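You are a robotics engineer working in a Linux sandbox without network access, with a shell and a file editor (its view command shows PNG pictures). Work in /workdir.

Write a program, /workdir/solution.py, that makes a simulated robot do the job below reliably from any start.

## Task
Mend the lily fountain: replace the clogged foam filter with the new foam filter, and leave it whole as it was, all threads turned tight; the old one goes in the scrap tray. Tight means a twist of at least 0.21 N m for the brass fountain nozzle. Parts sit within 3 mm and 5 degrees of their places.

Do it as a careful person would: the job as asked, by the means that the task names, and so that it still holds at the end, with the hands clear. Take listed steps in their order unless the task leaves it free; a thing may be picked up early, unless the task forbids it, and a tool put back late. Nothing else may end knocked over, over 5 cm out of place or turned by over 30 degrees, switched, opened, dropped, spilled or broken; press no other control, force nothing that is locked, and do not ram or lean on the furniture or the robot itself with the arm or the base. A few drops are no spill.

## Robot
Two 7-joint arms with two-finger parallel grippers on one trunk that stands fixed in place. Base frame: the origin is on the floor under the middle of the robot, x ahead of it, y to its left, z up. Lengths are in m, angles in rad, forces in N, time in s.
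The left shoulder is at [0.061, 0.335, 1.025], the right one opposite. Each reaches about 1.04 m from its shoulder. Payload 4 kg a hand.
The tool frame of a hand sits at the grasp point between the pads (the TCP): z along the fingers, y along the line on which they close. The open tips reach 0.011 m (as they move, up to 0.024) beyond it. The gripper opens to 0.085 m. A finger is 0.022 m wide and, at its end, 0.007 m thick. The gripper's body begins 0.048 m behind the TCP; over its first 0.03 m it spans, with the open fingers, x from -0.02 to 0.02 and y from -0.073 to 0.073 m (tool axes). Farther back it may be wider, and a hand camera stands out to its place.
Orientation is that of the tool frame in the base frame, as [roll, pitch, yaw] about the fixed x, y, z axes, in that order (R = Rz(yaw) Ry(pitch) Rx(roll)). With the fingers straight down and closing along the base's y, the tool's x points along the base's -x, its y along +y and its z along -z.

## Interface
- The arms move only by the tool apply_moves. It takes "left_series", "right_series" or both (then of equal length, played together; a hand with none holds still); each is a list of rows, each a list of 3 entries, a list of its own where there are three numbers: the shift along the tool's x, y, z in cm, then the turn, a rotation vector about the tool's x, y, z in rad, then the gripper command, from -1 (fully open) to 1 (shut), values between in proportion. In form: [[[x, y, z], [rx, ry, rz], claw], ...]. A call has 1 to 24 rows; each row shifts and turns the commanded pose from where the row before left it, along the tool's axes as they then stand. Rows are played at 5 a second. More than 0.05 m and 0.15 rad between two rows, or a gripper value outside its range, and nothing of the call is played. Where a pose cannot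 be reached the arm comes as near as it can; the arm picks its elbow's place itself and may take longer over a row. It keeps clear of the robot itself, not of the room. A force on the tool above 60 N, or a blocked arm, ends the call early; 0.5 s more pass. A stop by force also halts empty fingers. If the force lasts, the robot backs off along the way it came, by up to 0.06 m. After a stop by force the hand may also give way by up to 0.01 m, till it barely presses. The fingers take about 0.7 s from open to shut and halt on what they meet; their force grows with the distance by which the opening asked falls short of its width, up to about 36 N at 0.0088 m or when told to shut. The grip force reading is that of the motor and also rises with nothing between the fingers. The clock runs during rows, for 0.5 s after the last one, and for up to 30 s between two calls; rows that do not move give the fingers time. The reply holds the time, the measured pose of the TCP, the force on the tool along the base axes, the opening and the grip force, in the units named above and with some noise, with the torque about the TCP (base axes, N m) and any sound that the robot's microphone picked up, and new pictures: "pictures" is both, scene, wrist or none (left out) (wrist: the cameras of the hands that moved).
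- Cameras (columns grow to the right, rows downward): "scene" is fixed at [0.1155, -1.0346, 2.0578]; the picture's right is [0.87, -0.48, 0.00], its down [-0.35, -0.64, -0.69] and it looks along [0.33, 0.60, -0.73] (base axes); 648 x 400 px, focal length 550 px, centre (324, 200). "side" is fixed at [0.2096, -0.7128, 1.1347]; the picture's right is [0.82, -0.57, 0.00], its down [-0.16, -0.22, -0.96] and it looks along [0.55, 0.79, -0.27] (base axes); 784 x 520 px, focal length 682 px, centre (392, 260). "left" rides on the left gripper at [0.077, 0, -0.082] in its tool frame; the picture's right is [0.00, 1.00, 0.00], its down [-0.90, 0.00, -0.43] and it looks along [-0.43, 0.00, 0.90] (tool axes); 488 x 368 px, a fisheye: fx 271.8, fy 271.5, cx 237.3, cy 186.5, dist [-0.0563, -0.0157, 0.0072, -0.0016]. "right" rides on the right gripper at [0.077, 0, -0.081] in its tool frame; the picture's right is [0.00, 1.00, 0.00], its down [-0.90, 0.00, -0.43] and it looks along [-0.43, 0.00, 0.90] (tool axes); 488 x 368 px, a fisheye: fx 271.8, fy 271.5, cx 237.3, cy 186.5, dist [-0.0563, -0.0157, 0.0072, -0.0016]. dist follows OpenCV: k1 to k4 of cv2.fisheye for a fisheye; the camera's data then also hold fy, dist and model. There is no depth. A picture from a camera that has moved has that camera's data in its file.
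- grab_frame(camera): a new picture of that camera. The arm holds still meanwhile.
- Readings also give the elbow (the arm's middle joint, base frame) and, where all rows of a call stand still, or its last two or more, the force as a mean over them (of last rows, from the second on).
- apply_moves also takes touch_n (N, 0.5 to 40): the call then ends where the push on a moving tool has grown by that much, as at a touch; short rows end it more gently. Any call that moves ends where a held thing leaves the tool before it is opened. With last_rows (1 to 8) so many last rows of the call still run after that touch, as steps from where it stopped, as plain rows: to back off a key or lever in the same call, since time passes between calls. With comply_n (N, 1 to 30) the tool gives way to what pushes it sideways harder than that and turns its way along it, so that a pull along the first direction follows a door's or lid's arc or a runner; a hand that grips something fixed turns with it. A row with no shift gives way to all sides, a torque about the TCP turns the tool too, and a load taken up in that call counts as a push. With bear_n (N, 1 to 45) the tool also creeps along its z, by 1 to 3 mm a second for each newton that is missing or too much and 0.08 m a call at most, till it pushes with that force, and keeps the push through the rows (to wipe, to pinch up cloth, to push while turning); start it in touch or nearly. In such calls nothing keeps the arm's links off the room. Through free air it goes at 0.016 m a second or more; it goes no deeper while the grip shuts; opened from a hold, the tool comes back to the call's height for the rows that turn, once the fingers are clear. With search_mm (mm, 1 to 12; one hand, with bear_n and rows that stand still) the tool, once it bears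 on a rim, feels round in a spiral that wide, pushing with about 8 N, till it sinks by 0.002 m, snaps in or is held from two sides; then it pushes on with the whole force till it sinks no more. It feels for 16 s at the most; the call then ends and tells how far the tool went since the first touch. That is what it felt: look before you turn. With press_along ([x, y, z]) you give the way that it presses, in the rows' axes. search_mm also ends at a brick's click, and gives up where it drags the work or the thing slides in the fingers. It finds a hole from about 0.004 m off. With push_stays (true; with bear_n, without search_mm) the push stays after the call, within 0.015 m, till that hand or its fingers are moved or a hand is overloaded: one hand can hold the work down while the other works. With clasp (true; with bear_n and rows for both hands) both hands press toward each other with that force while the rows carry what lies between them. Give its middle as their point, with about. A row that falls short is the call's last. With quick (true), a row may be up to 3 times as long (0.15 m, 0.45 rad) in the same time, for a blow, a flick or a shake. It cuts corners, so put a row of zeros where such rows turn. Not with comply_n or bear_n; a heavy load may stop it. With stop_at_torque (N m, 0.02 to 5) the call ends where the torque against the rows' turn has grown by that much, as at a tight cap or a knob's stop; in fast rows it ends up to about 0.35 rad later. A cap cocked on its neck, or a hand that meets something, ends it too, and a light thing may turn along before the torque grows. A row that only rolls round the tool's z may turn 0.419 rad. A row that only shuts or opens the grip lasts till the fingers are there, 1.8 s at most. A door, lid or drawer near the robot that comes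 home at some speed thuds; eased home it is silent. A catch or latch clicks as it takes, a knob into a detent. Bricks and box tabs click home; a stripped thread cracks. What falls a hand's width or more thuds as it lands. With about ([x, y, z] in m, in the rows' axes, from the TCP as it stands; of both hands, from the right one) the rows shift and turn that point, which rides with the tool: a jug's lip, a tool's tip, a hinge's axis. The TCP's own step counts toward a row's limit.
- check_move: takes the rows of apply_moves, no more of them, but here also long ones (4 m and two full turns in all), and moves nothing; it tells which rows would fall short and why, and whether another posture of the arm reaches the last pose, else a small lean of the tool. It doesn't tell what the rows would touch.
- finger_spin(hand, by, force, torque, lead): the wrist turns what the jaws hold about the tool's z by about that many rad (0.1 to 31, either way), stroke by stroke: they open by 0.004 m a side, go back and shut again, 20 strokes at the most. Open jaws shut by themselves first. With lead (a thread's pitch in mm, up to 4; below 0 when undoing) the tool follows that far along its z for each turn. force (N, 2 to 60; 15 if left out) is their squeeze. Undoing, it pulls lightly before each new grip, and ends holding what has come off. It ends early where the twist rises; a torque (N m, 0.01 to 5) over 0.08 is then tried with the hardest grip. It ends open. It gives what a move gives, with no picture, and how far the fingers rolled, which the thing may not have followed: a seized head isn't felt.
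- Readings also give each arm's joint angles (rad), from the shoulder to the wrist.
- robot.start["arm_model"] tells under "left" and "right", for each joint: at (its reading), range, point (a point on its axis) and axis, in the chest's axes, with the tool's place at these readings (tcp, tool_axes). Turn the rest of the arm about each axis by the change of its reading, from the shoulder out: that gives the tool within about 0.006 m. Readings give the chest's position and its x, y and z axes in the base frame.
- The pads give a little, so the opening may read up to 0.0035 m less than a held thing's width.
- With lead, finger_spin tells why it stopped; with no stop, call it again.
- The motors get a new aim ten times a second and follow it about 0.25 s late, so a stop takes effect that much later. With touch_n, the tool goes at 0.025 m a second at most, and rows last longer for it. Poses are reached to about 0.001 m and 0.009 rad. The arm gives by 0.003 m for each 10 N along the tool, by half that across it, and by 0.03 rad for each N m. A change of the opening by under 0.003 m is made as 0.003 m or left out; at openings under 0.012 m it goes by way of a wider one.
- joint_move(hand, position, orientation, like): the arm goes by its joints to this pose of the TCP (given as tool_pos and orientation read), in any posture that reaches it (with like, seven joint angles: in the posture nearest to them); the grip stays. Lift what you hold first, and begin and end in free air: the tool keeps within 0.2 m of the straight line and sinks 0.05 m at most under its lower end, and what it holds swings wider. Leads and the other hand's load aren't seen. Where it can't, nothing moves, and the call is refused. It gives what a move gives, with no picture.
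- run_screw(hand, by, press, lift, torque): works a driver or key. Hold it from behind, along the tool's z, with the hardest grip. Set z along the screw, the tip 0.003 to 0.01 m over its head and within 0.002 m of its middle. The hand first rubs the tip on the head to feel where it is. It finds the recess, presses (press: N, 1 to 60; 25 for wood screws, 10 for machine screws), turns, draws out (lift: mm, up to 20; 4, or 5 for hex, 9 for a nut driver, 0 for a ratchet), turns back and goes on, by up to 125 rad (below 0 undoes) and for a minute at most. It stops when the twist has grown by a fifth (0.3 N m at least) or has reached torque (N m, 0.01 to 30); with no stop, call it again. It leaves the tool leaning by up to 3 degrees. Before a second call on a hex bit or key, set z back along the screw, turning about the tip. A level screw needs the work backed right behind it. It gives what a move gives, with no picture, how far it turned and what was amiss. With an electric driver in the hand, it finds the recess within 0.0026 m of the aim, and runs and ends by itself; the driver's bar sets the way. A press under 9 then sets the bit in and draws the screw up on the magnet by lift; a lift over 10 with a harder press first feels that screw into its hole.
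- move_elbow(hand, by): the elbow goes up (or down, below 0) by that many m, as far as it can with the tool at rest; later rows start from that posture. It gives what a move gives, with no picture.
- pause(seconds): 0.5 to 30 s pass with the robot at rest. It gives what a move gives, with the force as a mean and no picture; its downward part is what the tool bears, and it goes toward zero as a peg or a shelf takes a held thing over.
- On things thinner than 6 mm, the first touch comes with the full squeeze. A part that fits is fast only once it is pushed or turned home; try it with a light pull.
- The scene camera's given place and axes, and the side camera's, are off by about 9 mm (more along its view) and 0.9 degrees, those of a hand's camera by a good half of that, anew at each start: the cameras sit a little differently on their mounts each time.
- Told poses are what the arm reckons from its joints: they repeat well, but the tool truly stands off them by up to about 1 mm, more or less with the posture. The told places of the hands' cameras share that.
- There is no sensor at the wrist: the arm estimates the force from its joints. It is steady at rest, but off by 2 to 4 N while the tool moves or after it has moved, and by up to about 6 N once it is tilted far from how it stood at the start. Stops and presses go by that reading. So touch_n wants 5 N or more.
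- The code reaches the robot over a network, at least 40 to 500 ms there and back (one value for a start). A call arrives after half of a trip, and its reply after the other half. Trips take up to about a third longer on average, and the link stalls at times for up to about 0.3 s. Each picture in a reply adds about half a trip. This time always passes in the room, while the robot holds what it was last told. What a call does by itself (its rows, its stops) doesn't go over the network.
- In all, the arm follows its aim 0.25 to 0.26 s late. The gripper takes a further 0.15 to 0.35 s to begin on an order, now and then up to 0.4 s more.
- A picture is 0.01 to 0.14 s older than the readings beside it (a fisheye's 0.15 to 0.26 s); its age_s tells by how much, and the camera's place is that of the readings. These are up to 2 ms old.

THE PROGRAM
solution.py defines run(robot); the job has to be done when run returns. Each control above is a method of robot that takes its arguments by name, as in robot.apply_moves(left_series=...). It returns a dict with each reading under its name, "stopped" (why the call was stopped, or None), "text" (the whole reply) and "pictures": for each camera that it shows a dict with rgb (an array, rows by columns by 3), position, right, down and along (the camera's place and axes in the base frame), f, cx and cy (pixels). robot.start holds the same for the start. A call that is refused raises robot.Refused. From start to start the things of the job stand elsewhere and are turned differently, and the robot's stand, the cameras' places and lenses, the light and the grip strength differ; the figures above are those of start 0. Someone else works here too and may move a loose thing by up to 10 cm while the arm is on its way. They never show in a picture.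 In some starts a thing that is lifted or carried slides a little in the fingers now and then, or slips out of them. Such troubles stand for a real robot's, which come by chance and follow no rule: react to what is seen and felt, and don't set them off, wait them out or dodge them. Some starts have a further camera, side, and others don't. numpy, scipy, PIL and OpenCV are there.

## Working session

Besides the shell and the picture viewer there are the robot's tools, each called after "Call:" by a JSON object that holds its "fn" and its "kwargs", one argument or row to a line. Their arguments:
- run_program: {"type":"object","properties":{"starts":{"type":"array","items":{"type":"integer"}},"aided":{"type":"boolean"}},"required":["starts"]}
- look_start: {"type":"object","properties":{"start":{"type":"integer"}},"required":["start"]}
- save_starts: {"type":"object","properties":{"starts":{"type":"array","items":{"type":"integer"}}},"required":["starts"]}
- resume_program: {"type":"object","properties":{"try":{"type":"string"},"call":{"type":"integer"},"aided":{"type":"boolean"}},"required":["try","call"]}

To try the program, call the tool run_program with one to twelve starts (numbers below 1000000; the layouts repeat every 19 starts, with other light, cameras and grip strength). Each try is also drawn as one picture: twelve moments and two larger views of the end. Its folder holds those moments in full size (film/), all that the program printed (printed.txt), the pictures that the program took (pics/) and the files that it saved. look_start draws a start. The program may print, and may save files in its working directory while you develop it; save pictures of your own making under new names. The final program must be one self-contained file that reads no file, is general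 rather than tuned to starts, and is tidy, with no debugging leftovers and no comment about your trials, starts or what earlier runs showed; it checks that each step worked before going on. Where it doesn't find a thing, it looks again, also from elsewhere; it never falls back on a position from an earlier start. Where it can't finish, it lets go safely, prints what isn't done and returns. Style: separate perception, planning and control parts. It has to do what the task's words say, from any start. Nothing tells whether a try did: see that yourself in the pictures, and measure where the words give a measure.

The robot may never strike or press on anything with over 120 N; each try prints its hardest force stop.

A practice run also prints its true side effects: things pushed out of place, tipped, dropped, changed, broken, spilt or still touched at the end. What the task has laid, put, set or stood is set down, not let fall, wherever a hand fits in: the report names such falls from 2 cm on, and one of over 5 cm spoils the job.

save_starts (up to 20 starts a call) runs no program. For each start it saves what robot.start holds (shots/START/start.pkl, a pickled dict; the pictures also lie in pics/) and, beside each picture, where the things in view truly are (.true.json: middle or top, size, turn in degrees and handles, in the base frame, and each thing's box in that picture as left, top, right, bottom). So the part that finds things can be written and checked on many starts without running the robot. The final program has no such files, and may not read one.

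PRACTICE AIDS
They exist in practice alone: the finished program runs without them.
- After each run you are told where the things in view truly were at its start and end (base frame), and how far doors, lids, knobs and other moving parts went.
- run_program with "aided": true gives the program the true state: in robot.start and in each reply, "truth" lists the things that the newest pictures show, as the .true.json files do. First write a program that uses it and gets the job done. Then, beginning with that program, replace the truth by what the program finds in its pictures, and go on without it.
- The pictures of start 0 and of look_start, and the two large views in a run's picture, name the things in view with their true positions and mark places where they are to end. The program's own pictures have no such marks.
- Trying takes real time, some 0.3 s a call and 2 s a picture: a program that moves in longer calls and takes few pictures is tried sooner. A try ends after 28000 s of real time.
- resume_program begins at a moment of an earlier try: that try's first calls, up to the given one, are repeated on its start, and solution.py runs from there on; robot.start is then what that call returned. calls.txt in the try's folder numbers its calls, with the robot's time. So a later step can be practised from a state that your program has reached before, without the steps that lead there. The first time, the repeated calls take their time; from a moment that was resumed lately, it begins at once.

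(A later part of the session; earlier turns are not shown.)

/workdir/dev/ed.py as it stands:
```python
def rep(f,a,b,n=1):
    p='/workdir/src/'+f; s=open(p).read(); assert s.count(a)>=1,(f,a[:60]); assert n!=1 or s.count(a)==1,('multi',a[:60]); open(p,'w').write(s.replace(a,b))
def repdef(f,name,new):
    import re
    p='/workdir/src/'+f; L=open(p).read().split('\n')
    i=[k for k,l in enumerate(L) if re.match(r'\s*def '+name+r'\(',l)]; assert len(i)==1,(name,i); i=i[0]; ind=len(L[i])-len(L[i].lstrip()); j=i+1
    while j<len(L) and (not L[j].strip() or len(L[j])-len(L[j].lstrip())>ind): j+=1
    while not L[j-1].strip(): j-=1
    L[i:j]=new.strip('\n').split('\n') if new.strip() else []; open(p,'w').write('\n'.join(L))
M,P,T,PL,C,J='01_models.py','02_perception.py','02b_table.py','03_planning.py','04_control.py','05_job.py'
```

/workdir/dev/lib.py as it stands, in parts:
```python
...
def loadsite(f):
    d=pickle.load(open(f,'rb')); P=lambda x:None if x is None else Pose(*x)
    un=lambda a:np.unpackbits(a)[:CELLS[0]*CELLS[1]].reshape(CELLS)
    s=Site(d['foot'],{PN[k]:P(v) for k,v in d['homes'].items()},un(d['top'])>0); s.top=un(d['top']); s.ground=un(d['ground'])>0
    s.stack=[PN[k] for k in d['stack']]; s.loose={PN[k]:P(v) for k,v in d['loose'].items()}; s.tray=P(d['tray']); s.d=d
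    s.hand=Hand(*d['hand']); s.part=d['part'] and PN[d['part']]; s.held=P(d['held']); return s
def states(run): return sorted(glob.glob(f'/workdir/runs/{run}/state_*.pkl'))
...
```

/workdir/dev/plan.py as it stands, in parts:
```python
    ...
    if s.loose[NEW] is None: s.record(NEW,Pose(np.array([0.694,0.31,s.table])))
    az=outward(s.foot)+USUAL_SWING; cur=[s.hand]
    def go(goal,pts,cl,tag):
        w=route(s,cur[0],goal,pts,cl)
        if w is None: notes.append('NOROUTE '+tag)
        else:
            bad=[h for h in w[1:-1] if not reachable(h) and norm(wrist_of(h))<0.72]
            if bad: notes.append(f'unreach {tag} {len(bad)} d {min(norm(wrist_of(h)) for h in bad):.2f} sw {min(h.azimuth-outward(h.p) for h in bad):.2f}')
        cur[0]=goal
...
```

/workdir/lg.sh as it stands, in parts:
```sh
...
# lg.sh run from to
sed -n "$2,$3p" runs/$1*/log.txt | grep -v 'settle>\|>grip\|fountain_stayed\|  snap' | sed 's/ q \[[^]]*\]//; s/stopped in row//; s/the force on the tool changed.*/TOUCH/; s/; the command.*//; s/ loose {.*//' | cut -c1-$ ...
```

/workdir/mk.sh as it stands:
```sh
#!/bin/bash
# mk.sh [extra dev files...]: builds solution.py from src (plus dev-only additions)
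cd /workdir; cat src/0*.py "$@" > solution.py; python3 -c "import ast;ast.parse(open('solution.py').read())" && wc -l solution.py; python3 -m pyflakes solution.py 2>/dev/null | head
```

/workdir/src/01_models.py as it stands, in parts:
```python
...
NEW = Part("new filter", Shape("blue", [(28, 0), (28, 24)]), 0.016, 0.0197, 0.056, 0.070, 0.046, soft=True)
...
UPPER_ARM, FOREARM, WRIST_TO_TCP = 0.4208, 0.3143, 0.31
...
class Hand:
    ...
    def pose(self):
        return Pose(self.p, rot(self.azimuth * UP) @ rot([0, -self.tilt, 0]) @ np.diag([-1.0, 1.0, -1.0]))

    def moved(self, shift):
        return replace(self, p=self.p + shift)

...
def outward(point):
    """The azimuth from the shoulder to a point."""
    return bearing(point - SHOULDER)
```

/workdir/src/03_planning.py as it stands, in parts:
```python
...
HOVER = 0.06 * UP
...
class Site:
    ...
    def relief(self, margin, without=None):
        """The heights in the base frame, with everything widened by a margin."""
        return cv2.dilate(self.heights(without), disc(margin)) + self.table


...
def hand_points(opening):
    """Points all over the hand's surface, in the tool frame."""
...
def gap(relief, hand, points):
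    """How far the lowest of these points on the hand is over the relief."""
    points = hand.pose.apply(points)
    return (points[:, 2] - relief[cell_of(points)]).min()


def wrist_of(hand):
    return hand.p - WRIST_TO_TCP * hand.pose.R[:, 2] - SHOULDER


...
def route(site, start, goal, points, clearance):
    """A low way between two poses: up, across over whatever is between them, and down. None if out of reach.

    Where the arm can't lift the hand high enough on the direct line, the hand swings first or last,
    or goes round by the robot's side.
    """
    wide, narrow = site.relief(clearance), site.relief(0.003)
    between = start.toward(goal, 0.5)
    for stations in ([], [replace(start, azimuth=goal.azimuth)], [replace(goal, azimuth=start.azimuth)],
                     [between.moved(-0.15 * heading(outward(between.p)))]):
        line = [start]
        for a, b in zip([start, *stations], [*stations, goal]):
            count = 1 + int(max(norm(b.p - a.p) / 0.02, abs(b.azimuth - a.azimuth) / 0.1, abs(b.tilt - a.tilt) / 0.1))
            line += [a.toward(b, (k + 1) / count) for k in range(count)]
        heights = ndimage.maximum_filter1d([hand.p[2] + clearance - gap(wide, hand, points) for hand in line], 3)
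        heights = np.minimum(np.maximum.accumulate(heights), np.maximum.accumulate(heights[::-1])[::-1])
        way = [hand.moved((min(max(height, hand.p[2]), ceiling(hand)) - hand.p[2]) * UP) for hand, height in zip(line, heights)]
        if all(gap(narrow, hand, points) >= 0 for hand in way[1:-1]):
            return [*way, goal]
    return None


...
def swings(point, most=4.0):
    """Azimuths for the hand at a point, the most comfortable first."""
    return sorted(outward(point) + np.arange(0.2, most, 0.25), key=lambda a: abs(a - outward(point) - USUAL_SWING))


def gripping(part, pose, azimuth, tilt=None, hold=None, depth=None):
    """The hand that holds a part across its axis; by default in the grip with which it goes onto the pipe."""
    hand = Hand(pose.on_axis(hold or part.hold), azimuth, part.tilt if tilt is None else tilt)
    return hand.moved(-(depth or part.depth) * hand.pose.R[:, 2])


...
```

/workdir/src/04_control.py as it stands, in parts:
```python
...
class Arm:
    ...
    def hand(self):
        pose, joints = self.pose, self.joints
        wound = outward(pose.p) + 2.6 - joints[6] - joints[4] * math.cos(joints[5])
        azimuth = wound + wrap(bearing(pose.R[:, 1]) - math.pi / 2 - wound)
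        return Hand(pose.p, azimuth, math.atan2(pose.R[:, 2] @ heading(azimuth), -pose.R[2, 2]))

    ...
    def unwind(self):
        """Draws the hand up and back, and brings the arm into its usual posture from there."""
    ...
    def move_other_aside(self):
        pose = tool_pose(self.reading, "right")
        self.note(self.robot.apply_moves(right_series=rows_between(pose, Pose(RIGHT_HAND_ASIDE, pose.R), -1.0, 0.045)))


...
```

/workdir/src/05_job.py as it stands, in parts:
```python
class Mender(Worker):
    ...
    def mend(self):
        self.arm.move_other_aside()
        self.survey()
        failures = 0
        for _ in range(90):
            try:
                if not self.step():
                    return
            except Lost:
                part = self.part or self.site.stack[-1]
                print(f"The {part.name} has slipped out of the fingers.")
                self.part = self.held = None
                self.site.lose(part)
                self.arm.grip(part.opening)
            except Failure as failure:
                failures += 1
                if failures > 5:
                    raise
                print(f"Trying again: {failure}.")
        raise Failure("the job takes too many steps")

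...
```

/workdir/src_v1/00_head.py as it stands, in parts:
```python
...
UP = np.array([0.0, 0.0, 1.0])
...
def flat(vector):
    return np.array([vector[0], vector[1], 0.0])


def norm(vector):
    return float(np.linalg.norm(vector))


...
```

```bash
cd /workdir; python3 - <<'E'
exec(open('/workdir/dev/ed.py').read())
repdef(PL,'reachable','''
def reachable(hand, spare=1.0):
    """Whether the arm holds this pose with room to spare at its joints; with spare 0, whether it just does."""
    wrist = wrist_of(hand)
    distance, swing = norm(wrist), hand.azimuth - outward(hand.p)
    most_swing = 4.4 if abs(hand.tilt) > 0.3 else 6.2
    if not (0.27 + 0.02 * spare < distance < 0.734 - 0.012 * spare and -0.2 + 0.3 * spare < swing < most_swing - 0.4 * spare):
        return False
    line = wrist / distance
    rise = (UP - line * line[2]) / norm(UP - line * line[2])
    along = (UPPER_ARM ** 2 + distance ** 2 - FOREARM ** 2) / (2 * distance)
    elbow = along * line + math.sqrt(UPPER_ARM ** 2 - along ** 2) * rise
    bend = math.acos(np.clip((wrist - elbow) @ hand.pose.R[:, 2] / FOREARM, -1, 1))
    return bend < 2.0 - 0.3 * spare and norm(flat(elbow)) > 0.06 * spare and flat(elbow) @ wrist > 0
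''')
rep(PL,'if all(gap(narrow, hand, points) >= 0 for hand in way[1:-1]):','if all(gap(narrow, hand, points) >= 0 and reachable(hand, 0.0) for hand in way[1:-1]):')
rep(J,'''        self.arm.move_other_aside()
''','''        self.arm.move_other_aside()
        if abs(self.arm.hand.azimuth) > math.pi:
            self.arm.unwind()
''')
E
sed -i 's/cur=\[s.hand\]/cur=[replace(s.hand,azimuth=wrap(s.hand.azimuth))]/; s/if not reachable(h) and norm(wrist_of(h))<0.72/if not reachable(h,0.5) and norm(wrist_of(h))<0.72/' dev/plan.py
python3 dev/plan.py 013 | cut -c1-200; python3 - <<'E'
exec(open('/workdir/dev/lib.py').read())
s=loadsite(states('013_start10')[0]); rel=s.relief(0.005,NEW); p=s.loose[NEW]; print(p.p*1000)
for a in swings(p.p)[:8]:
    h=gripping(NEW,p,a); print(round(a-outward(p.p),2),reachable(h),reachable(h.moved(HOVER)),round(gap(rel,h,hand_points(NEW.opening))*1000,1))
E
```

```text
013_start0 2.0 3 []
013_start10 1.6 4 ['NOGRIP new filter']
013_start11 2.1 3 []
013_start12 2.0 4 []
013_start2 2.1 3 []
013_start3 2.1 3 []
013_start4 2.1 3 []
013_start5 2.0 3 ['unreach to small dish 6 d 0.71 sw 2.37']
013_start6 2.1 3 []
013_start7 2.1 4 []
013_start8 2.2 4 []
013_start9 2.2 3 []
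[663.1 347.4 740. ]
0.45 True True -12.8
0.7 True True -29.0
0.2 True True -12.8
0.95 True True -79.0
1.2 True True -126.5
1.45 True True -124.0
1.7 True True -126.5
1.95 False False -79.0
```

```bash
cd /workdir; cat > dev/drops.json <<'E'
{"8":{"part":"nozzle","r":0.056,"angle":1.57},"4":{"part":"nozzle","r":0.03,"angle":2.2},"5":{"part":"nozzle","r":0.086,"angle":1.2},"11":{"part":"small","r":0.08,"angle":1.5}}
E
./mk.sh dev/wrap.py
```

```text
1739 solution.py
```

Call:
{"fn": "run_program", "kwargs": {
  "starts": [0,3,6,7,9,10,12,17,8,4,5,11],
  "aided": true
}}

```text
start 0: the program ran to its end; ended at 640 s after 396 calls; force stops 0; side effects: none; picture: runs/014_start0/film.png
truly, at the start (base frame, m): fountain basin middle [0.623, -0.029, 0.826], turned -83.0 degrees; new foam filter middle [0.694, 0.31, 0.752], turned -90.0 degrees; pump cover middle [0.623, -0.029, 0.785], turned -83.0 degrees; large lily dish middle [0.623, -0.029, 0.836], turned -83.0 degrees; small lily dish middle [0.623, -0.029, 0.879], turned -83.0 degrees; brass fountain nozzle middle [0.623, -0.029, 0.916], turned -83.0 degrees; scrap top [0.722, -0.259, 0.744], turned -58.0 degrees
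truly, at the end (base frame, m): fountain basin middle [0.624, -0.029, 0.826], turned -83.0 degrees; new foam filter middle [0.623, -0.028, 0.768], turned -117.0 degrees; pump cover middle [0.623, -0.028, 0.785], turned -93.0 degrees; large lily dish middle [0.624, -0.028, 0.836], turned -83.0 degrees; small lily dish middle [0.623, -0.029, 0.879], turned -82.0 degrees; brass fountain nozzle middle [0.624, -0.029, 0.916], turned -58.0 degrees; clogged foam filter middle [0.719, -0.26, 0.756], turned -93.0 degrees; scrap top [0.722, -0.259, 0.744], turned -58.0 degrees
The pump cover has slipped out of the fingers.
The fountain is mended and the clogged filter is in the scrap tray.

start 3: the program ran to its end; ended at 538 s after 325 calls; force stops 0; side effects: none; picture: runs/014_start3/film.png
truly, at the start (base frame, m): fountain basin middle [0.712, 0.135, 0.826], turned -60.0 degrees; new foam filter middle [0.707, 0.409, 0.752], turned -63.0 degrees; pump cover middle [0.712, 0.135, 0.785], turned -60.0 degrees; large lily dish middle [0.712, 0.135, 0.836], turned -60.0 degrees; small lily dish middle [0.712, 0.135, 0.879], turned -60.0 degrees; brass fountain nozzle middle [0.712, 0.135, 0.916], turned -60.0 degrees; scrap top [0.794, -0.12, 0.744], turned -127.0 degrees
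truly, at the end (base frame, m): fountain basin middle [0.712, 0.135, 0.826], turned -60.0 degrees; new foam filter middle [0.712, 0.136, 0.768], turned -88.0 degrees; pump cover middle [0.713, 0.135, 0.785], turned -62.0 degrees; large lily dish middle [0.712, 0.136, 0.836], turned -61.0 degrees; small lily dish middle [0.711, 0.135, 0.879], turned -59.0 degrees; brass fountain nozzle middle [0.712, 0.135, 0.916], turned 28.0 degrees; clogged foam filter middle [0.793, -0.12, 0.756], turned -75.0 degrees; scrap top [0.794, -0.12, 0.744], turned -127.0 degrees
The fountain is mended and the clogged filter is in the scrap tray.

start 6: the program ran to its end; ended at 348 s after 191 calls; force stops 15, the hardest at 108 N; side effects: ff small is still touched; ff spout is still touched; picture: runs/014_start6/film.png
truly, at the start (base frame, m): fountain basin middle [0.719, 0.105, 0.826], turned -90.0 degrees; new foam filter middle [0.691, 0.277, 0.752], turned -129.0 degrees; pump cover middle [0.719, 0.105, 0.785], turned -90.0 degrees; large lily dish middle [0.719, 0.105, 0.836], turned -90.0 degrees; small lily dish middle [0.719, 0.105, 0.879], turned -90.0 degrees; brass fountain nozzle middle [0.719, 0.105, 0.916], turned -90.0 degrees; scrap top [0.611, -0.104, 0.744], turned -74.0 degrees; scrap tray middle [0.611, -0.104, 0.751], turned -74.0 degrees
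truly, at the end (base frame, m): fountain basin middle [0.465, 0.12, 0.993], turned -101.0 degrees; new foam filter middle [0.691, 0.277, 0.752], turned -129.0 degrees; pump cover middle [0.468, 0.12, 0.953], turned -101.0 degrees; large lily dish middle [0.465, 0.12, 1.004], turned -93.0 degrees; small lily dish middle [0.462, 0.12, 1.046], turned -156.0 degrees; brass fountain nozzle middle [0.459, 0.12, 1.085], turned 107.0 degrees; scrap top [0.611, -0.104, 0.744], turned -74.0 degrees; scrap tray middle [0.611, -0.104, 0.751], turned -74.0 degrees
Trying again: the arm doesn't reach its goal.
The nozzle has slipped out of the fingers.
The nozzle has slipped out of the fingers.
Trying again: the arm doesn't reach its goal.
The nozzle has slipped out of the fingers.
Trying again: the arm doesn't reach its goal.
Trying again: the arm doesn't reach its goal.
Trying again: the arm doesn't reach its goal.
Not done: the arm doesn't reach its goal.
The hand couldn't withdraw: the arm doesn't reach its goal.

start 7: the program ran to its end; ended at 598 s after 377 calls; force stops 0; side effects: none; picture: runs/014_start7/film.png
truly, at the start (base frame, m): fountain basin middle [0.581, 0.164, 0.826], turned -98.0 degrees; new foam filter middle [0.631, 0.357, 0.752], turned -43.0 degrees; pump cover middle [0.581, 0.164, 0.785], turned -98.0 degrees; large lily dish middle [0.581, 0.164, 0.836], turned -98.0 degrees; small lily dish middle [0.581, 0.164, 0.879], turned -98.0 degrees; brass fountain nozzle middle [0.581, 0.164, 0.916], turned -98.0 degrees; scrap top [0.562, -0.159, 0.744], turned -88.0 degrees; scrap tray middle [0.562, -0.159, 0.751], turned -88.0 degrees
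truly, at the end (base frame, m): fountain basin middle [0.581, 0.163, 0.826], turned -98.0 degrees; new foam filter middle [0.581, 0.163, 0.768], turned -68.0 degrees; pump cover middle [0.581, 0.163, 0.785], turned -99.0 degrees; large lily dish middle [0.581, 0.163, 0.836], turned -101.0 degrees; small lily dish middle [0.581, 0.163, 0.879], turned -97.0 degrees; brass fountain nozzle middle [0.581, 0.163, 0.916], turned 31.0 degrees; clogged foam filter middle [0.545, -0.152, 0.756], turned -124.0 degrees; scrap top [0.562, -0.159, 0.744], turned -88.0 degrees
The large dish has slipped out of the fingers.
The fountain is mended and the clogged filter is in the scrap tray.

start 9: the program ran to its end; ended at 299 s after 138 calls; force stops 13, the hardest at 98 N; side effects: ff small is still touched; ff spout is still touched; picture: runs/014_start9/film.png
truly, at the start (base frame, m): fountain basin middle [0.692, 0.1, 0.826], turned -71.0 degrees; new foam filter middle [0.583, 0.311, 0.752], turned 49.0 degrees; pump cover middle [0.692, 0.1, 0.785], turned -71.0 degrees; large lily dish middle [0.692, 0.1, 0.836], turned -71.0 degrees; small lily dish middle [0.692, 0.1, 0.879], turned -71.0 degrees; brass fountain nozzle middle [0.692, 0.1, 0.916], turned -71.0 degrees; scrap top [0.723, -0.137, 0.744], turned -87.0 degrees
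truly, at the end (base frame, m): fountain basin middle [0.46, 0.121, 1.021], turned -19.0 degrees; new foam filter middle [0.583, 0.311, 0.752], turned 49.0 degrees; pump cover middle [0.464, 0.121, 0.98], turned -19.0 degrees; large lily dish middle [0.459, 0.122, 1.031], turned -54.0 degrees; small lily dish middle [0.454, 0.121, 1.076], turned 36.0 degrees; brass fountain nozzle middle [0.449, 0.121, 1.113], turned -108.0 degrees; scrap top [0.723, -0.137, 0.744], turned -87.0 degrees
Trying again: the arm doesn't reach its goal.
The nozzle has slipped out of the fingers.
Trying again: the arm doesn't reach its goal.
Trying again: the arm doesn't reach its goal.
Trying again: the arm doesn't reach its goal.
Trying again: the arm doesn't reach its goal.
Not done: the arm doesn't reach its goal.
The hand couldn't withdraw: the arm doesn't reach its goal.

start 10: the program ran to its end; ended at 628 s after 376 calls; force stops 0; side effects: none; picture: runs/014_start10/film.png
truly, at the start (base frame, m): fountain basin middle [0.655, 0.171, 0.826], turned -102.0 degrees; new foam filter middle [0.664, 0.346, 0.752], turned 112.0 degrees; pump cover middle [0.655, 0.171, 0.785], turned -102.0 degrees; large lily dish middle [0.655, 0.171, 0.836], turned -102.0 degrees; small lily dish middle [0.655, 0.171, 0.879], turned -102.0 degrees; brass fountain nozzle middle [0.655, 0.171, 0.916], turned -102.0 degrees; scrap top [0.545, -0.106, 0.744], turned -103.0 degrees; scrap tray middle [0.545, -0.106, 0.751], turned -103.0 degrees
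truly, at the end (base frame, m): fountain basin middle [0.655, 0.171, 0.826], turned -102.0 degrees; new foam filter middle [0.655, 0.171, 0.768], turned 91.0 degrees; pump cover middle [0.655, 0.17, 0.785], turned -100.0 degrees; large lily dish middle [0.655, 0.171, 0.836], turned -101.0 degrees; small lily dish middle [0.655, 0.171, 0.879], turned -101.0 degrees; brass fountain nozzle middle [0.655, 0.171, 0.916], turned 87.0 degrees; clogged foam filter middle [0.54, -0.105, 0.756], turned -128.0 degrees; scrap top [0.545, -0.106, 0.744], turned -103.0 degrees; scrap tray middle [0.545, -0.106, 0.751], turned -103.0 degrees
The fountain is mended and the clogged filter is in the scrap tray.

start 12: the program ran to its end; ended at 664 s after 355 calls; force stops 0; side effects: none; picture: runs/014_start12/film.png
truly, at the start (base frame, m): fountain basin middle [0.58, 0.153, 0.826], turned -104.0 degrees; new foam filter middle [0.473, 0.38, 0.752], turned 167.0 degrees; pump cover middle [0.58, 0.153, 0.785], turned -104.0 degrees; large lily dish middle [0.58, 0.153, 0.836], turned -104.0 degrees; small lily dish middle [0.58, 0.153, 0.879], turned -104.0 degrees; brass fountain nozzle middle [0.58, 0.153, 0.916], turned -104.0 degrees; scrap top [0.561, -0.118, 0.744], turned -94.0 degrees; scrap tray middle [0.561, -0.118, 0.751], turned -94.0 degrees
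truly, at the end (base frame, m): fountain basin middle [0.58, 0.153, 0.826], turned -104.0 degrees; new foam filter middle [0.58, 0.154, 0.768], turned 111.0 degrees; pump cover middle [0.579, 0.153, 0.785], turned -103.0 degrees; large lily dish middle [0.58, 0.152, 0.836], turned -104.0 degrees; small lily dish middle [0.58, 0.153, 0.879], turned -102.0 degrees; brass fountain nozzle middle [0.58, 0.153, 0.916], turned 28.0 degrees; clogged foam filter middle [0.56, -0.117, 0.756], turned -127.0 degrees; scrap top [0.561, -0.118, 0.744], turned -94.0 degrees; scrap tray middle [0.561, -0.118, 0.751], turned -94.0 degrees
The fountain is mended and the clogged filter is in the scrap tray.

start 17: the program ran to its end; ended at 628 s after 345 calls; force stops 0; side effects: none; picture: runs/014_start17/film.png
truly, at the start (base frame, m): fountain basin middle [0.575, 0.163, 0.826], turned -97.0 degrees; new foam filter middle [0.442, 0.367, 0.752], turned 77.0 degrees; pump cover middle [0.575, 0.163, 0.785], turned -97.0 degrees; large lily dish middle [0.575, 0.163, 0.836], turned -97.0 degrees; small lily dish middle [0.575, 0.163, 0.879], turned -97.0 degrees; brass fountain nozzle middle [0.575, 0.163, 0.916], turned -97.0 degrees; scrap top [0.516, -0.084, 0.744], turned -117.0 degrees; scrap tray middle [0.516, -0.084, 0.751], turned -117.0 degrees
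truly, at the end (base frame, m): fountain basin middle [0.576, 0.163, 0.826], turned -97.0 degrees; new foam filter middle [0.574, 0.162, 0.768], turned 23.0 degrees; pump cover middle [0.575, 0.162, 0.785], turned -98.0 degrees; large lily dish middle [0.576, 0.162, 0.836], turned -97.0 degrees; small lily dish middle [0.575, 0.163, 0.879], turned -97.0 degrees; brass fountain nozzle middle [0.576, 0.163, 0.916], turned 12.0 degrees; clogged foam filter middle [0.513, -0.079, 0.756], turned -121.0 degrees; scrap top [0.516, -0.084, 0.744], turned -117.0 degrees; scrap tray middle [0.516, -0.084, 0.751], turned -117.0 degrees
The fountain is mended and the clogged filter is in the scrap tray.

start 8: the program ran to its end; ended at 1197 s after 692 calls; force stops 0; side effects: none; picture: runs/014_start8/film.png
truly, at the start (base frame, m): fountain basin middle [0.535, 0.113, 0.826], turned -80.0 degrees; new foam filter middle [0.592, 0.412, 0.752], turned -14.0 degrees; pump cover middle [0.535, 0.113, 0.785], turned -80.0 degrees; large lily dish middle [0.535, 0.113, 0.836], turned -80.0 degrees; small lily dish middle [0.535, 0.113, 0.879], turned -80.0 degrees; brass fountain nozzle middle [0.535, 0.113, 0.916], turned -80.0 degrees; scrap top [0.502, -0.114, 0.744], turned -80.0 degrees; scrap tray middle [0.502, -0.114, 0.751], turned -80.0 degrees
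truly, at the end (base frame, m): fountain basin middle [0.535, 0.113, 0.826], turned -80.0 degrees; new foam filter middle [0.592, 0.412, 0.752], turned -14.0 degrees; pump cover middle [0.64, 0.24, 0.769], turned -64.0 degrees; large lily dish middle [0.659, -0.181, 0.762], turned -95.0 degrees; small lily dish middle [0.637, -0.04, 0.76], turned -87.0 degrees; brass fountain nozzle middle [0.786, 0.413, 0.752], turned 2.0 degrees; clogged foam filter middle [0.498, -0.114, 0.756], turned -100.0 degrees; scrap top [0.502, -0.114, 0.744], turned -80.0 degrees; scrap tray middle [0.502, -0.114, 0.751], turned -80.0 degrees
The nozzle has slipped out of the fingers.
Trying again: the nozzle can't be found.
Trying again: the nozzle can't be found.
Trying again: the nozzle can't be found.
Trying again: the nozzle can't be found.
Trying again: the nozzle can't be found.
Not done: the nozzle can't be found.

start 4: the program ran to its end; ended at 198 s after 122 calls; force stops 0; side effects: none; picture: runs/014_start4/film.png
truly, at the start (base frame, m): fountain basin middle [0.579, 0.007, 0.826], turned -86.0 degrees; new foam filter middle [0.464, 0.182, 0.752], turned -88.0 degrees; pump cover middle [0.579, 0.007, 0.785], turned -86.0 degrees; large lily dish middle [0.579, 0.007, 0.836], turned -86.0 degrees; small lily dish middle [0.579, 0.007, 0.879], turned -86.0 degrees; brass fountain nozzle middle [0.579, 0.007, 0.916], turned -86.0 degrees; scrap top [0.576, -0.212, 0.744], turned -92.0 degrees; scrap tray middle [0.576, -0.212, 0.751], turned -92.0 degrees
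truly, at the end (base frame, m): fountain basin middle [0.579, 0.007, 0.826], turned -86.0 degrees; new foam filter middle [0.464, 0.182, 0.752], turned -88.0 degrees; pump cover middle [0.579, 0.007, 0.785], turned -86.0 degrees; large lily dish middle [0.579, 0.007, 0.836], turned -86.0 degrees; small lily dish middle [0.579, 0.006, 0.879], turned -86.0 degrees; brass fountain nozzle middle [0.663, 0.139, 0.757], turned 138.0 degrees; scrap top [0.576, -0.212, 0.744], turned -92.0 degrees
The nozzle has slipped out of the fingers.
RECOVERED
The fountain is mended and the clogged filter is in the scrap tray.

start 5: the program ran to its end; ended at 560 s after 330 calls; force stops 0; side effects: none; picture: runs/014_start5/film.png
truly, at the start (base frame, m): fountain basin middle [0.562, 0.024, 0.826], turned -127.0 degrees; new foam filter middle [0.563, 0.263, 0.752], turned -62.0 degrees; pump cover middle [0.562, 0.024, 0.785], turned -127.0 degrees; large lily dish middle [0.562, 0.024, 0.836], turned -127.0 degrees; small lily dish middle [0.562, 0.024, 0.879], turned -127.0 degrees; brass fountain nozzle middle [0.562, 0.024, 0.916], turned -127.0 degrees; scrap top [0.661, -0.262, 0.744], turned -81.0 degrees
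truly, at the end (base frame, m): fountain basin middle [0.562, 0.025, 0.826], turned -127.0 degrees; new foam filter middle [0.563, 0.263, 0.752], turned -62.0 degrees; pump cover middle [0.479, -0.121, 0.769], turned -138.0 degrees; large lily dish middle [0.68, 0.319, 0.762], turned -97.0 degrees; small lily dish middle [0.679, 0.159, 0.76], turned -125.0 degrees; brass fountain nozzle middle [0.578, 0.06, 0.77], turned 57.0 degrees; clogged foam filter middle [0.561, 0.023, 0.768], turned -127.0 degrees; scrap top [0.661, -0.262, 0.744], turned -81.0 degrees
The nozzle has slipped out of the fingers.
Trying again: something is in the way of the hand.
Trying again: something is in the way of the hand.
Trying again: something is in the way of the hand.
Trying again: something is in the way of the hand.
Trying again: something is in the way of the hand.
Not done: something is in the way of the hand.

start 11: the program ran to its end; ended at 245 s after 144 calls; force stops 0; side effects: none; picture: runs/014_start11/film.png
truly, at the start (base frame, m): fountain basin middle [0.582, 0.135, 0.826], turned -37.0 degrees; new foam filter middle [0.618, 0.365, 0.752], turned 109.0 degrees; pump cover middle [0.582, 0.135, 0.785], turned -37.0 degrees; large lily dish middle [0.582, 0.135, 0.836], turned -37.0 degrees; small lily dish middle [0.582, 0.135, 0.879], turned -37.0 degrees; brass fountain nozzle middle [0.582, 0.135, 0.916], turned -37.0 degrees; scrap top [0.652, -0.115, 0.744], turned -104.0 degrees; scrap tray middle [0.652, -0.115, 0.751], turned -104.0 degrees
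truly, at the end (base frame, m): fountain basin middle [0.582, 0.135, 0.826], turned -37.0 degrees; new foam filter middle [0.618, 0.365, 0.752], turned 109.0 degrees; pump cover middle [0.582, 0.135, 0.785], turned -38.0 degrees; large lily dish middle [0.582, 0.134, 0.836], turned -37.0 degrees; small lily dish middle [0.72, 0.3, 0.76], turned -66.0 degrees; brass fountain nozzle middle [0.72, 0.199, 0.757], turned 86.0 degrees; scrap top [0.652, -0.115, 0.744], turned -104.0 degrees
The small dish has slipped out of the fingers.
RECOVERED
The fountain is mended and the clogged filter is in the scrap tray.
```

```bash
cd /workdir; for k in 6 9; do echo == $k; n=$(grep -n 'STEP' runs/014_start$k/log.txt | head -1 | cut -d: -f1); sed -n "1,$((n+3))p" runs/014_start$k/log.txt | grep 'unscrew>\|wind>roll\|travel>follow' | tail -12 | sed 's/the force on the tool changed.*/TOUCH/' | cut -c1-190; done; echo; echo pulls:; for r in runs/013_* runs/014_*; do echo -n "${r#runs/} "; grep 'unscrew>shift 3 7\|unscrew>shift 4 7' $r/log.txt | sed 's/.*shift [34] 7 \[[^,]*, [^,]*, \([0-9.]*\)\] F \[[^,]*, [^,]*, \([-0-9.]*\)\].*\] \(stopped in row .\)\?.*/\1:\2\3/; s/stopped in row /T/; s/^0\.//' | tr '\n' ' '; echo; done
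```

```text
== 6
#21 35s travel>follow 4 [0.7149, 0.1026, 0.9581] F [-1.1, -0.3, 0.2] w 0.0493 0.1 q [ 0.3  0.7 -0.4  1.5  1.2  0.7  1.6] 
#25 44s wind>roll 11 [0.7196, 0.1045, 0.9243] F [1.0, -0.1, -0.2] w 0.0493 0.1 q [ 0.4  1.2  0.2  0.3 -0.2  1.7 -1.7] 
#28 48s wind>roll 6 [0.7201, 0.1042, 0.9242] F [0.0, 1.8, 0.3] w 0.0493 0.1 q [ 0.3  1.2 -0.1  0.3  0.1  1.7  0.3] 
#31 53s wind>roll 6 [0.7199, 0.1048, 0.9242] F [1.2, 1.3, 1.3] w 0.0493 0.1 q [ 0.3  1.2 -0.5  0.3  0.5  1.7  2.6] 
#40 67s wind>roll 14 [0.7202, 0.1048, 0.9233] F [-0.2, 1.1, -2.6] w 0.0276 36.4 q [ 0.4  1.2  0.4  0.3 -0.4  1.7 -2.6] 
#41 69s unscrew>shift 4 7 [0.7202, 0.1048, 0.9233] F [0.2, 0.9, 0.4] w 0.0276 36.9 q [ 0.4  1.2  0.4  0.3 -0.4  1.7 -2.6] stopped in row 4 : TOUCH
#42 70s unscrew>shift 1 [0.7202, 0.1048, 0.9233] F [1.6, 0.5, 0.6] w 0.0276 37.0 q [ 0.4  1.2  0.4  0.3 -0.4  1.7 -2.6] 
#44 77s wind>roll 13 [0.7205, 0.1048, 0.924] F [-1.3, 1.8, -0.3] w 0.0367 0.0 q [ 0.3  1.2 -0.5  0.3  0.5  1.7  2.6] 
#47 85s wind>roll 13 [0.7201, 0.1049, 0.9237] F [1.9, 3.8, -0.5] w 0.0276 36.6 q [ 0.4  1.2  0.5  0.3 -0.4  1.7 -2.6] 
#48 86s unscrew>shift 4 7 [0.7202, 0.1048, 0.9237] F [2.4, 3.2, -6.6] w 0.0276 36.5 q [ 0.4  1.2  0.5  0.3 -0.4  1.7 -2.6] 
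#49 87s unscrew>shift 3 [0.7202, 0.1047, 0.9238] F [6.3, 1.1, -11.7] w 0.0276 36.9 q [ 0.4  1.2  0.5  0.1 -0.4  1.8 -2.6] 
#50 91s travel>follow 20 [0.6378, 0.155, 0.9314] F [-6.1, 8.4, -0.3] w 0.0 29.5 q [ 0.6  0.7  0.5  1.2 -0.4  1.2 -2.3] stopped in row 16 : the force on the tool passed its limit at 77 N (the
== 9
#41 64s wind>roll 14 [0.6917, 0.1005, 0.9231] F [0.8, 2.4, 1.8] w 0.0276 48.9 q [ 0.5  1.1  0.7  0.6 -0.6  1.6 -2.2] 
#42 66s unscrew>shift 4 7 [0.6917, 0.1005, 0.9231] F [0.8, 1.2, 2.5] w 0.0276 48.7 q [ 0.5  1.1  0.7  0.6 -0.6  1.6 -2.2] stopped in row 4 : TOUCH
#43 67s unscrew>shift 1 [0.6917, 0.1005, 0.9231] F [1.4, 2.2, 2.5] w 0.0276 49.5 q [ 0.5  1.1  0.7  0.6 -0.6  1.6 -2.2] 
#45 73s wind>roll 12 [0.6916, 0.1001, 0.9243] F [-0.4, 1.4, 1.1] w 0.0372 0.0 q [ 0.2  1.1 -0.6  0.6  0.5  1.6  2.3] 
#52 83s wind>roll 13 [0.6916, 0.1007, 0.9244] F [0.7, 3.8, 2.8] w 0.0276 48.8 q [ 0.5  1.1  0.8  0.6 -0.7  1.6 -2.3] 
#53 85s unscrew>shift 4 7 [0.6916, 0.1007, 0.9244] F [1.6, 4.0, 2.9] w 0.0276 48.7 q [ 0.5  1.1  0.8  0.6 -0.7  1.6 -2.3] stopped in row 4 : TOUCH
#54 86s unscrew>shift 1 [0.6916, 0.1007, 0.9244] F [1.8, 4.0, 2.9] w 0.0276 48.1 q [ 0.5  1.1  0.8  0.6 -0.7  1.6 -2.3] 
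#56 92s wind>roll 13 [0.691, 0.0998, 0.9248] F [0.0, 2.5, 1.0] w 0.0363 0.0 q [ 0.2  1.1 -0.8  0.6  0.7  1.6  2.3] 
#58 100s wind>roll 13 [0.6913, 0.1009, 0.9261] F [3.3, 3.4, 2.5] w 0.0276 49.2 q [ 0.5  1.   0.6  0.6 -0.5  1.6 -2.3] 
#59 101s unscrew>shift 4 7 [0.6913, 0.1009, 0.9261] F [4.9, 2.9, -3.7] w 0.0276 48.6 q [ 0.5  1.   0.6  0.6 -0.5  1.6 -2.3] 
#60 102s unscrew>shift 3 [0.6904, 0.1015, 0.9263] F [5.0, 4.5, -11.1] w 0.0276 48.6 q [ 0.5  1.1  0.6  0.6 -0.5  1.6 -2.3] 
#61 106s travel>follow 20 [0.7544, 0.1862, 0.9013] F [-2.9, 0.6, 4.4] w 0.0 35.0 q [ 0.3  1.1  0.5  0.5 -0.5  1.5 -1.8] stopped in row 17 : the force on the tool passed its limit at 98 N (th

pulls:
013_start0 9245:-2.0T4 9252:-1.6T4 9263:-3.0T4 9342:-1.9 
013_start10 9255:-2.5T4 9254:-0.6T4 9268:0.2T4 9278:0.8T4 9343:-1.0 
013_start11 9235:-1.9T4 9243:-2.5T4 9254:-3.7T4 9268:-3.4T4 9329:-2.7 
013_start12 9248:0.6T4 9251:-0.6T4 9261:0.0T4 9281:-1.3T4 9345:-0.8 
013_start2 9243:-2.0T4 9253:-1.4T4 9265:1.5T4 9327:-1.1 
013_start3 9237:-0.6T4 9257:-1.6T4 9264:-0.6T4 9329:-1.9 
013_start4 9241:-0.8T4 9248:-1.1T4 9256:-2.4T4 9271:-3.2T4 9342:-1.0 
013_start5 925:0.9T4 9255:0.8T4 9264:-1.4T4 9268:-2.0T4 9343:0.1 
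013_start6 9233:-2.7T4 9256:-2.2T4 926:-1.2T4 9295:-2.9 
013_start7 9239:-0.3T4 9258:-1.9T4 9258:-0.6T4 9269:0.3T4 9336:-0.7 
013_start8 9244:0.1T3 9254:-2.7T4 9263:0.7T4 9275:-1.0T4 9341:-2.6 
013_start9 9236:0.4T4 9248:-0.3T4 9258:-1.6T4 9333:-0.7 
014_start0 9233:-0.8T4 9243:-0.7T4 9255:-1.9T4 9323:-0.8 
014_start10 9243:-1.0T4 9249:0.2T4 9256:-0.6T4 9269:-2.1T4 9336:-1.8 
014_start11 9235:-2.6T4 9242:-1.3T4 9249:-1.7T4 926:-2.5T4 9318:-6.4 
014_start12 9244:-1.1T4 9258:0.7T4 9266:0.7T4 9273:1.6T4 9344:-0.3 
014_start17 9232:-0.3T4 9241:-2.3T4 9245:-2.9T4 9258:-2.1T4 9328:-0.2 
014_start3 9245:-2.0T4 9249:-2.0T4 9259:-2.7T4 9338:-1.2 
014_start4 9238:1.1T4 9253:-0.4T4 9263:-1.8T4 9272:0.4T4 9343:-0.8 
014_start5 9248:0.1T4 9258:0.9T4 9262:1.9T4 9267:-0.2T4 9346:-1.2 
014_start6 9233:0.4T4 9237:-6.6 
014_start7 9238:-2.3T4 9248:0.4T4 9256:1.1T4 9268:0.7T4 934:-0.9 
014_start8 9239:-1.5T4 9242:-1.9T4 9253:1.6T4 9263:0.8T4 9337:-1.6 
014_start9 9231:2.5T4 9244:2.9T4 9261:-3.7 
```

```bash
cd /workdir; wc -l src/*.py; cat src/00_head.py src/01_models.py
```

```text
   86 src/00_head.py
  116 src/01_models.py
  264 src/02_perception.py
  129 src/02b_table.py
  340 src/03_planning.py
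  353 src/04_control.py
  358 src/05_job.py
 1646 total
"""Mend the lily fountain: change its foam filter and put it together again.

The file has four parts: what is known of the things (models), perception, planning and control.
Lengths are in m and angles in rad, in the robot's base frame unless said otherwise.
"""
import copy
import itertools
import math
from dataclasses import dataclass, field, replace
from functools import cached_property, lru_cache

import cv2
import numpy as np
from scipy import ndimage
from scipy.optimize import least_squares
from scipy.spatial.transform import Rotation

UP = np.array([0.0, 0.0, 1.0])


class Failure(Exception):
    """A step of the job could not be done."""


class Lost(Exception):
    """The held part has left the fingers."""


def rot(vector):
    return Rotation.from_rotvec(vector).as_matrix()


def rotvec(matrix):
    return Rotation.from_matrix(matrix).as_rotvec()


def heading(angle):
    return np.array([math.cos(angle), math.sin(angle), 0.0])


def bearing(vector):
    return math.atan2(vector[1], vector[0])


def wrap(angle, period=2 * math.pi):
    return (angle + period / 2) % period - period / 2


def flat(vector):
    return np.array([vector[0], vector[1], 0.0])


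def norm(vector):
    return float(np.linalg.norm(vector))


@dataclass
class Pose:
    """A rigid placement. A part's origin is the middle of its foot, its z the axis of its bore."""
    p: np.ndarray
    R: np.ndarray = field(default_factory=lambda: np.eye(3))

    def __matmul__(self, other):
        return Pose(self.p + self.R @ other.p, self.R @ other.R)

    def inverse(self):
        return Pose(-self.R.T @ self.p, self.R.T)

    def apply(self, points):
        return points @ self.R.T + self.p

    def moved(self, shift):
        return Pose(self.p + shift, self.R)

    def turned(self, vector, about):
        turn = rot(vector)
        return Pose(about + turn @ (self.p - about), turn @ self.R)

    def on_axis(self, height):
        return self.p + height * self.R[:, 2]

    @property
    def lean(self):
        return math.acos(np.clip(self.R[2, 2], -1, 1))



# ------------------------------------------------------------------------------------- models

class Shape:
    """A round body made of convex pieces, each given by its rings.

    A ring is (radius, height) in mm; a third figure is the depth of the eight lobes of a rim.
    A hollow body also has the rings of its upper face, from the axis outward.
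    """
    STEPS = 64

    def __init__(self, colour, *pieces, hollow=None):
        angles = np.linspace(0, 2 * math.pi, self.STEPS, endpoint=False)

        def ring(radius, height, lobes=0.0):
            radii = radius + lobes * np.cos(8 * angles)
            return np.c_[radii * np.cos(angles), radii * np.sin(angles), np.full(self.STEPS, height)] / 1000

        self.colour = colour
        self.hollow = None if hollow is None else np.array(hollow).T / 1000
        self.pieces = [np.vstack([ring(*r) for r in piece]) for piece in pieces]
        self.points = np.vstack(self.pieces)
        self.height = self.points[:, 2].max()
        self.radius = np.hypot(*self.points[:, :2].T).max()
        self.lobed = any(len(r) > 2 for piece in pieces for r in piece)

    def squashed(self, width):
        """The shape pressed to this width along its y."""
        shape = copy.copy(self)
        shape.pieces = [piece * (1, min(width / 2 / self.radius, 1), 1) for piece in self.pieces]
        return shape


@dataclass(frozen=True, eq=False)
class Part:
    name: str
    shape: Shape
    seat: float            # height of its foot over the table when it sits on the fountain
    hold: float            # height on its axis at which the pads take it
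    width: float           # its diameter there
    opening: float         # of the fingers that come to take it
    squeeze: float         # the opening asked for to hold it
    tilt: float = 0.75     # the hand leans this much, so that the pipe passes in front of its body
    depth: float = 0.0073  # how far beyond the TCP the pads hold it
    soft: bool = False


BASIN = Shape("teal", [(78, 0), (87.6, 15), (94.6, 30), (101.1, 43.1), (100.3, 45)],    # with the pump's core and the pipe
              hollow=[(5, 171), (6, 45), (17, 45), (18, 16), (35, 16), (36, 8), (78, 8), (81, 25), (90, 30), (91, 45), (102, 45)])
OLD = Part("clogged filter", Shape("brown", [(28, 0), (28, 24)]), 0.016, 0.0197, 0.056, 0.070, 0.048)
NEW = Part("new filter", Shape("blue", [(28, 0), (28, 24)]), 0.016, 0.0197, 0.056, 0.070, 0.046, soft=True)
COVER = Part("pump cover", Shape("black", [(35.2, 0), (35.2, 35), (34.9, 35.8)], [(15.9, 36), (15.9, 57.6)]),
             0.016, 0.0567, 0.032, 0.054, 0.020)
LARGE = Part("large dish", Shape("green", [(22, 0), (68, 18.9, 2.4), (66.1, 20.8, 2.4)], [(13.9, 10), (13.9, 44.6)],
                                 hollow=[(14, 45), (15, 10), (35, 10), (64, 21), (70, 21)]), 0.074, 0.0386, 0.028, 0.050, 0.015)
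SMALL = Part("small dish", Shape("pink", [(23, 0), (23, 6)], [(23, 6), (46, 19.1, 1.5), (44.2, 20.9, 1.5)], [(14, 10), (14, 39.9)],
                                 hollow=[(14, 40), (15, 10), (24, 10), (43, 21), (47, 21)]), 0.119, 0.0346, 0.028, 0.050, 0.015)
NOZZLE = Part("nozzle", Shape("brass", [(13.4, 0), (13.5, 16.7), (10.2, 22), (6.8, 28), (3.3, 34)]),
              0.159, 0.0095, 0.027, 0.049, 0.0, tilt=0.0, depth=0.015)
FOUND = (OLD, COVER, LARGE, SMALL, NOZZLE)    # on the pipe from the bottom up
MENDED = (NEW, COVER, LARGE, SMALL, NOZZLE)

PIPE_TOP, CORE_TOP = 0.171, 0.045
THREAD_PITCH = 0.00125
TRAY = (0.13, 0.10, 0.022)
TRAY_FLOOR = 0.004

SHOULDER = np.array([0.061, 0.335, 1.025])    # of the left arm, which does the work
UPPER_ARM, FOREARM, WRIST_TO_TCP = 0.4208, 0.3143, 0.31
FULL_OPENING = 0.085
CAMERA = np.array([0.077, 0, -0.082])         # in the tool frame
HAND_BODY = np.array([                        # boxes in the tool frame: palm, wrist and camera
    [(-0.022, -0.042, -0.13), (0.022, 0.042, -0.048)],
    [(-0.055, -0.040, -0.115), (0.045, 0.040, -0.077)],
    [(-0.045, -0.045, -0.21), (0.082, 0.045, -0.133)],
    [(0.040, -0.022, -0.133), (0.080, 0.022, -0.085)],
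    [(0.075, -0.022, -0.102), (0.097, 0.022, -0.078)]])


def finger_boxes(width):
    """Boxes in the tool frame that hold the pads and their links at this opening."""
    half, tip = width / 2, 0.024 - 0.013 * (width / FULL_OPENING) ** 2
    one_side = ((0.011, half, half + 0.008, tip - 0.038, tip),
                (0.011, half, half + 0.018, tip - 0.045, tip - 0.022),
                (0.014, half + 0.002, half + 0.031, tip - 0.060, tip - 0.038),
                (0.020, 0.012, max(0.062, half + 0.031), -0.09, tip - 0.055))
    return np.array([[(-x, side * y0, z0), (x, side * y1, z1)] for side in (-1, 1) for x, y0, y1, z0, z1 in one_side])


@dataclass(frozen=True)
class Hand:
    """A pose of the hand whose fingers close along a level line.

    The fingers point straight down at tilt 0 and lean toward the azimuth as the tilt grows; the
    camera is then underneath. The azimuth isn't wrapped, so it also tells how the wrist is wound.
    """
    p: np.ndarray
    azimuth: float
    tilt: float

    @cached_property
    def pose(self):
        return Pose(self.p, rot(self.azimuth * UP) @ rot([0, -self.tilt, 0]) @ np.diag([-1.0, 1.0, -1.0]))

    def moved(self, shift):
        return replace(self, p=self.p + shift)

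    def toward(self, other, share):
        return Hand(self.p + share * (other.p - self.p), self.azimuth + share * (other.azimuth - self.azimuth),
                    self.tilt + share * (other.tilt - self.tilt))


def outward(point):
    """The azimuth from the shoulder to a point."""
    return bearing(point - SHOULDER)
```

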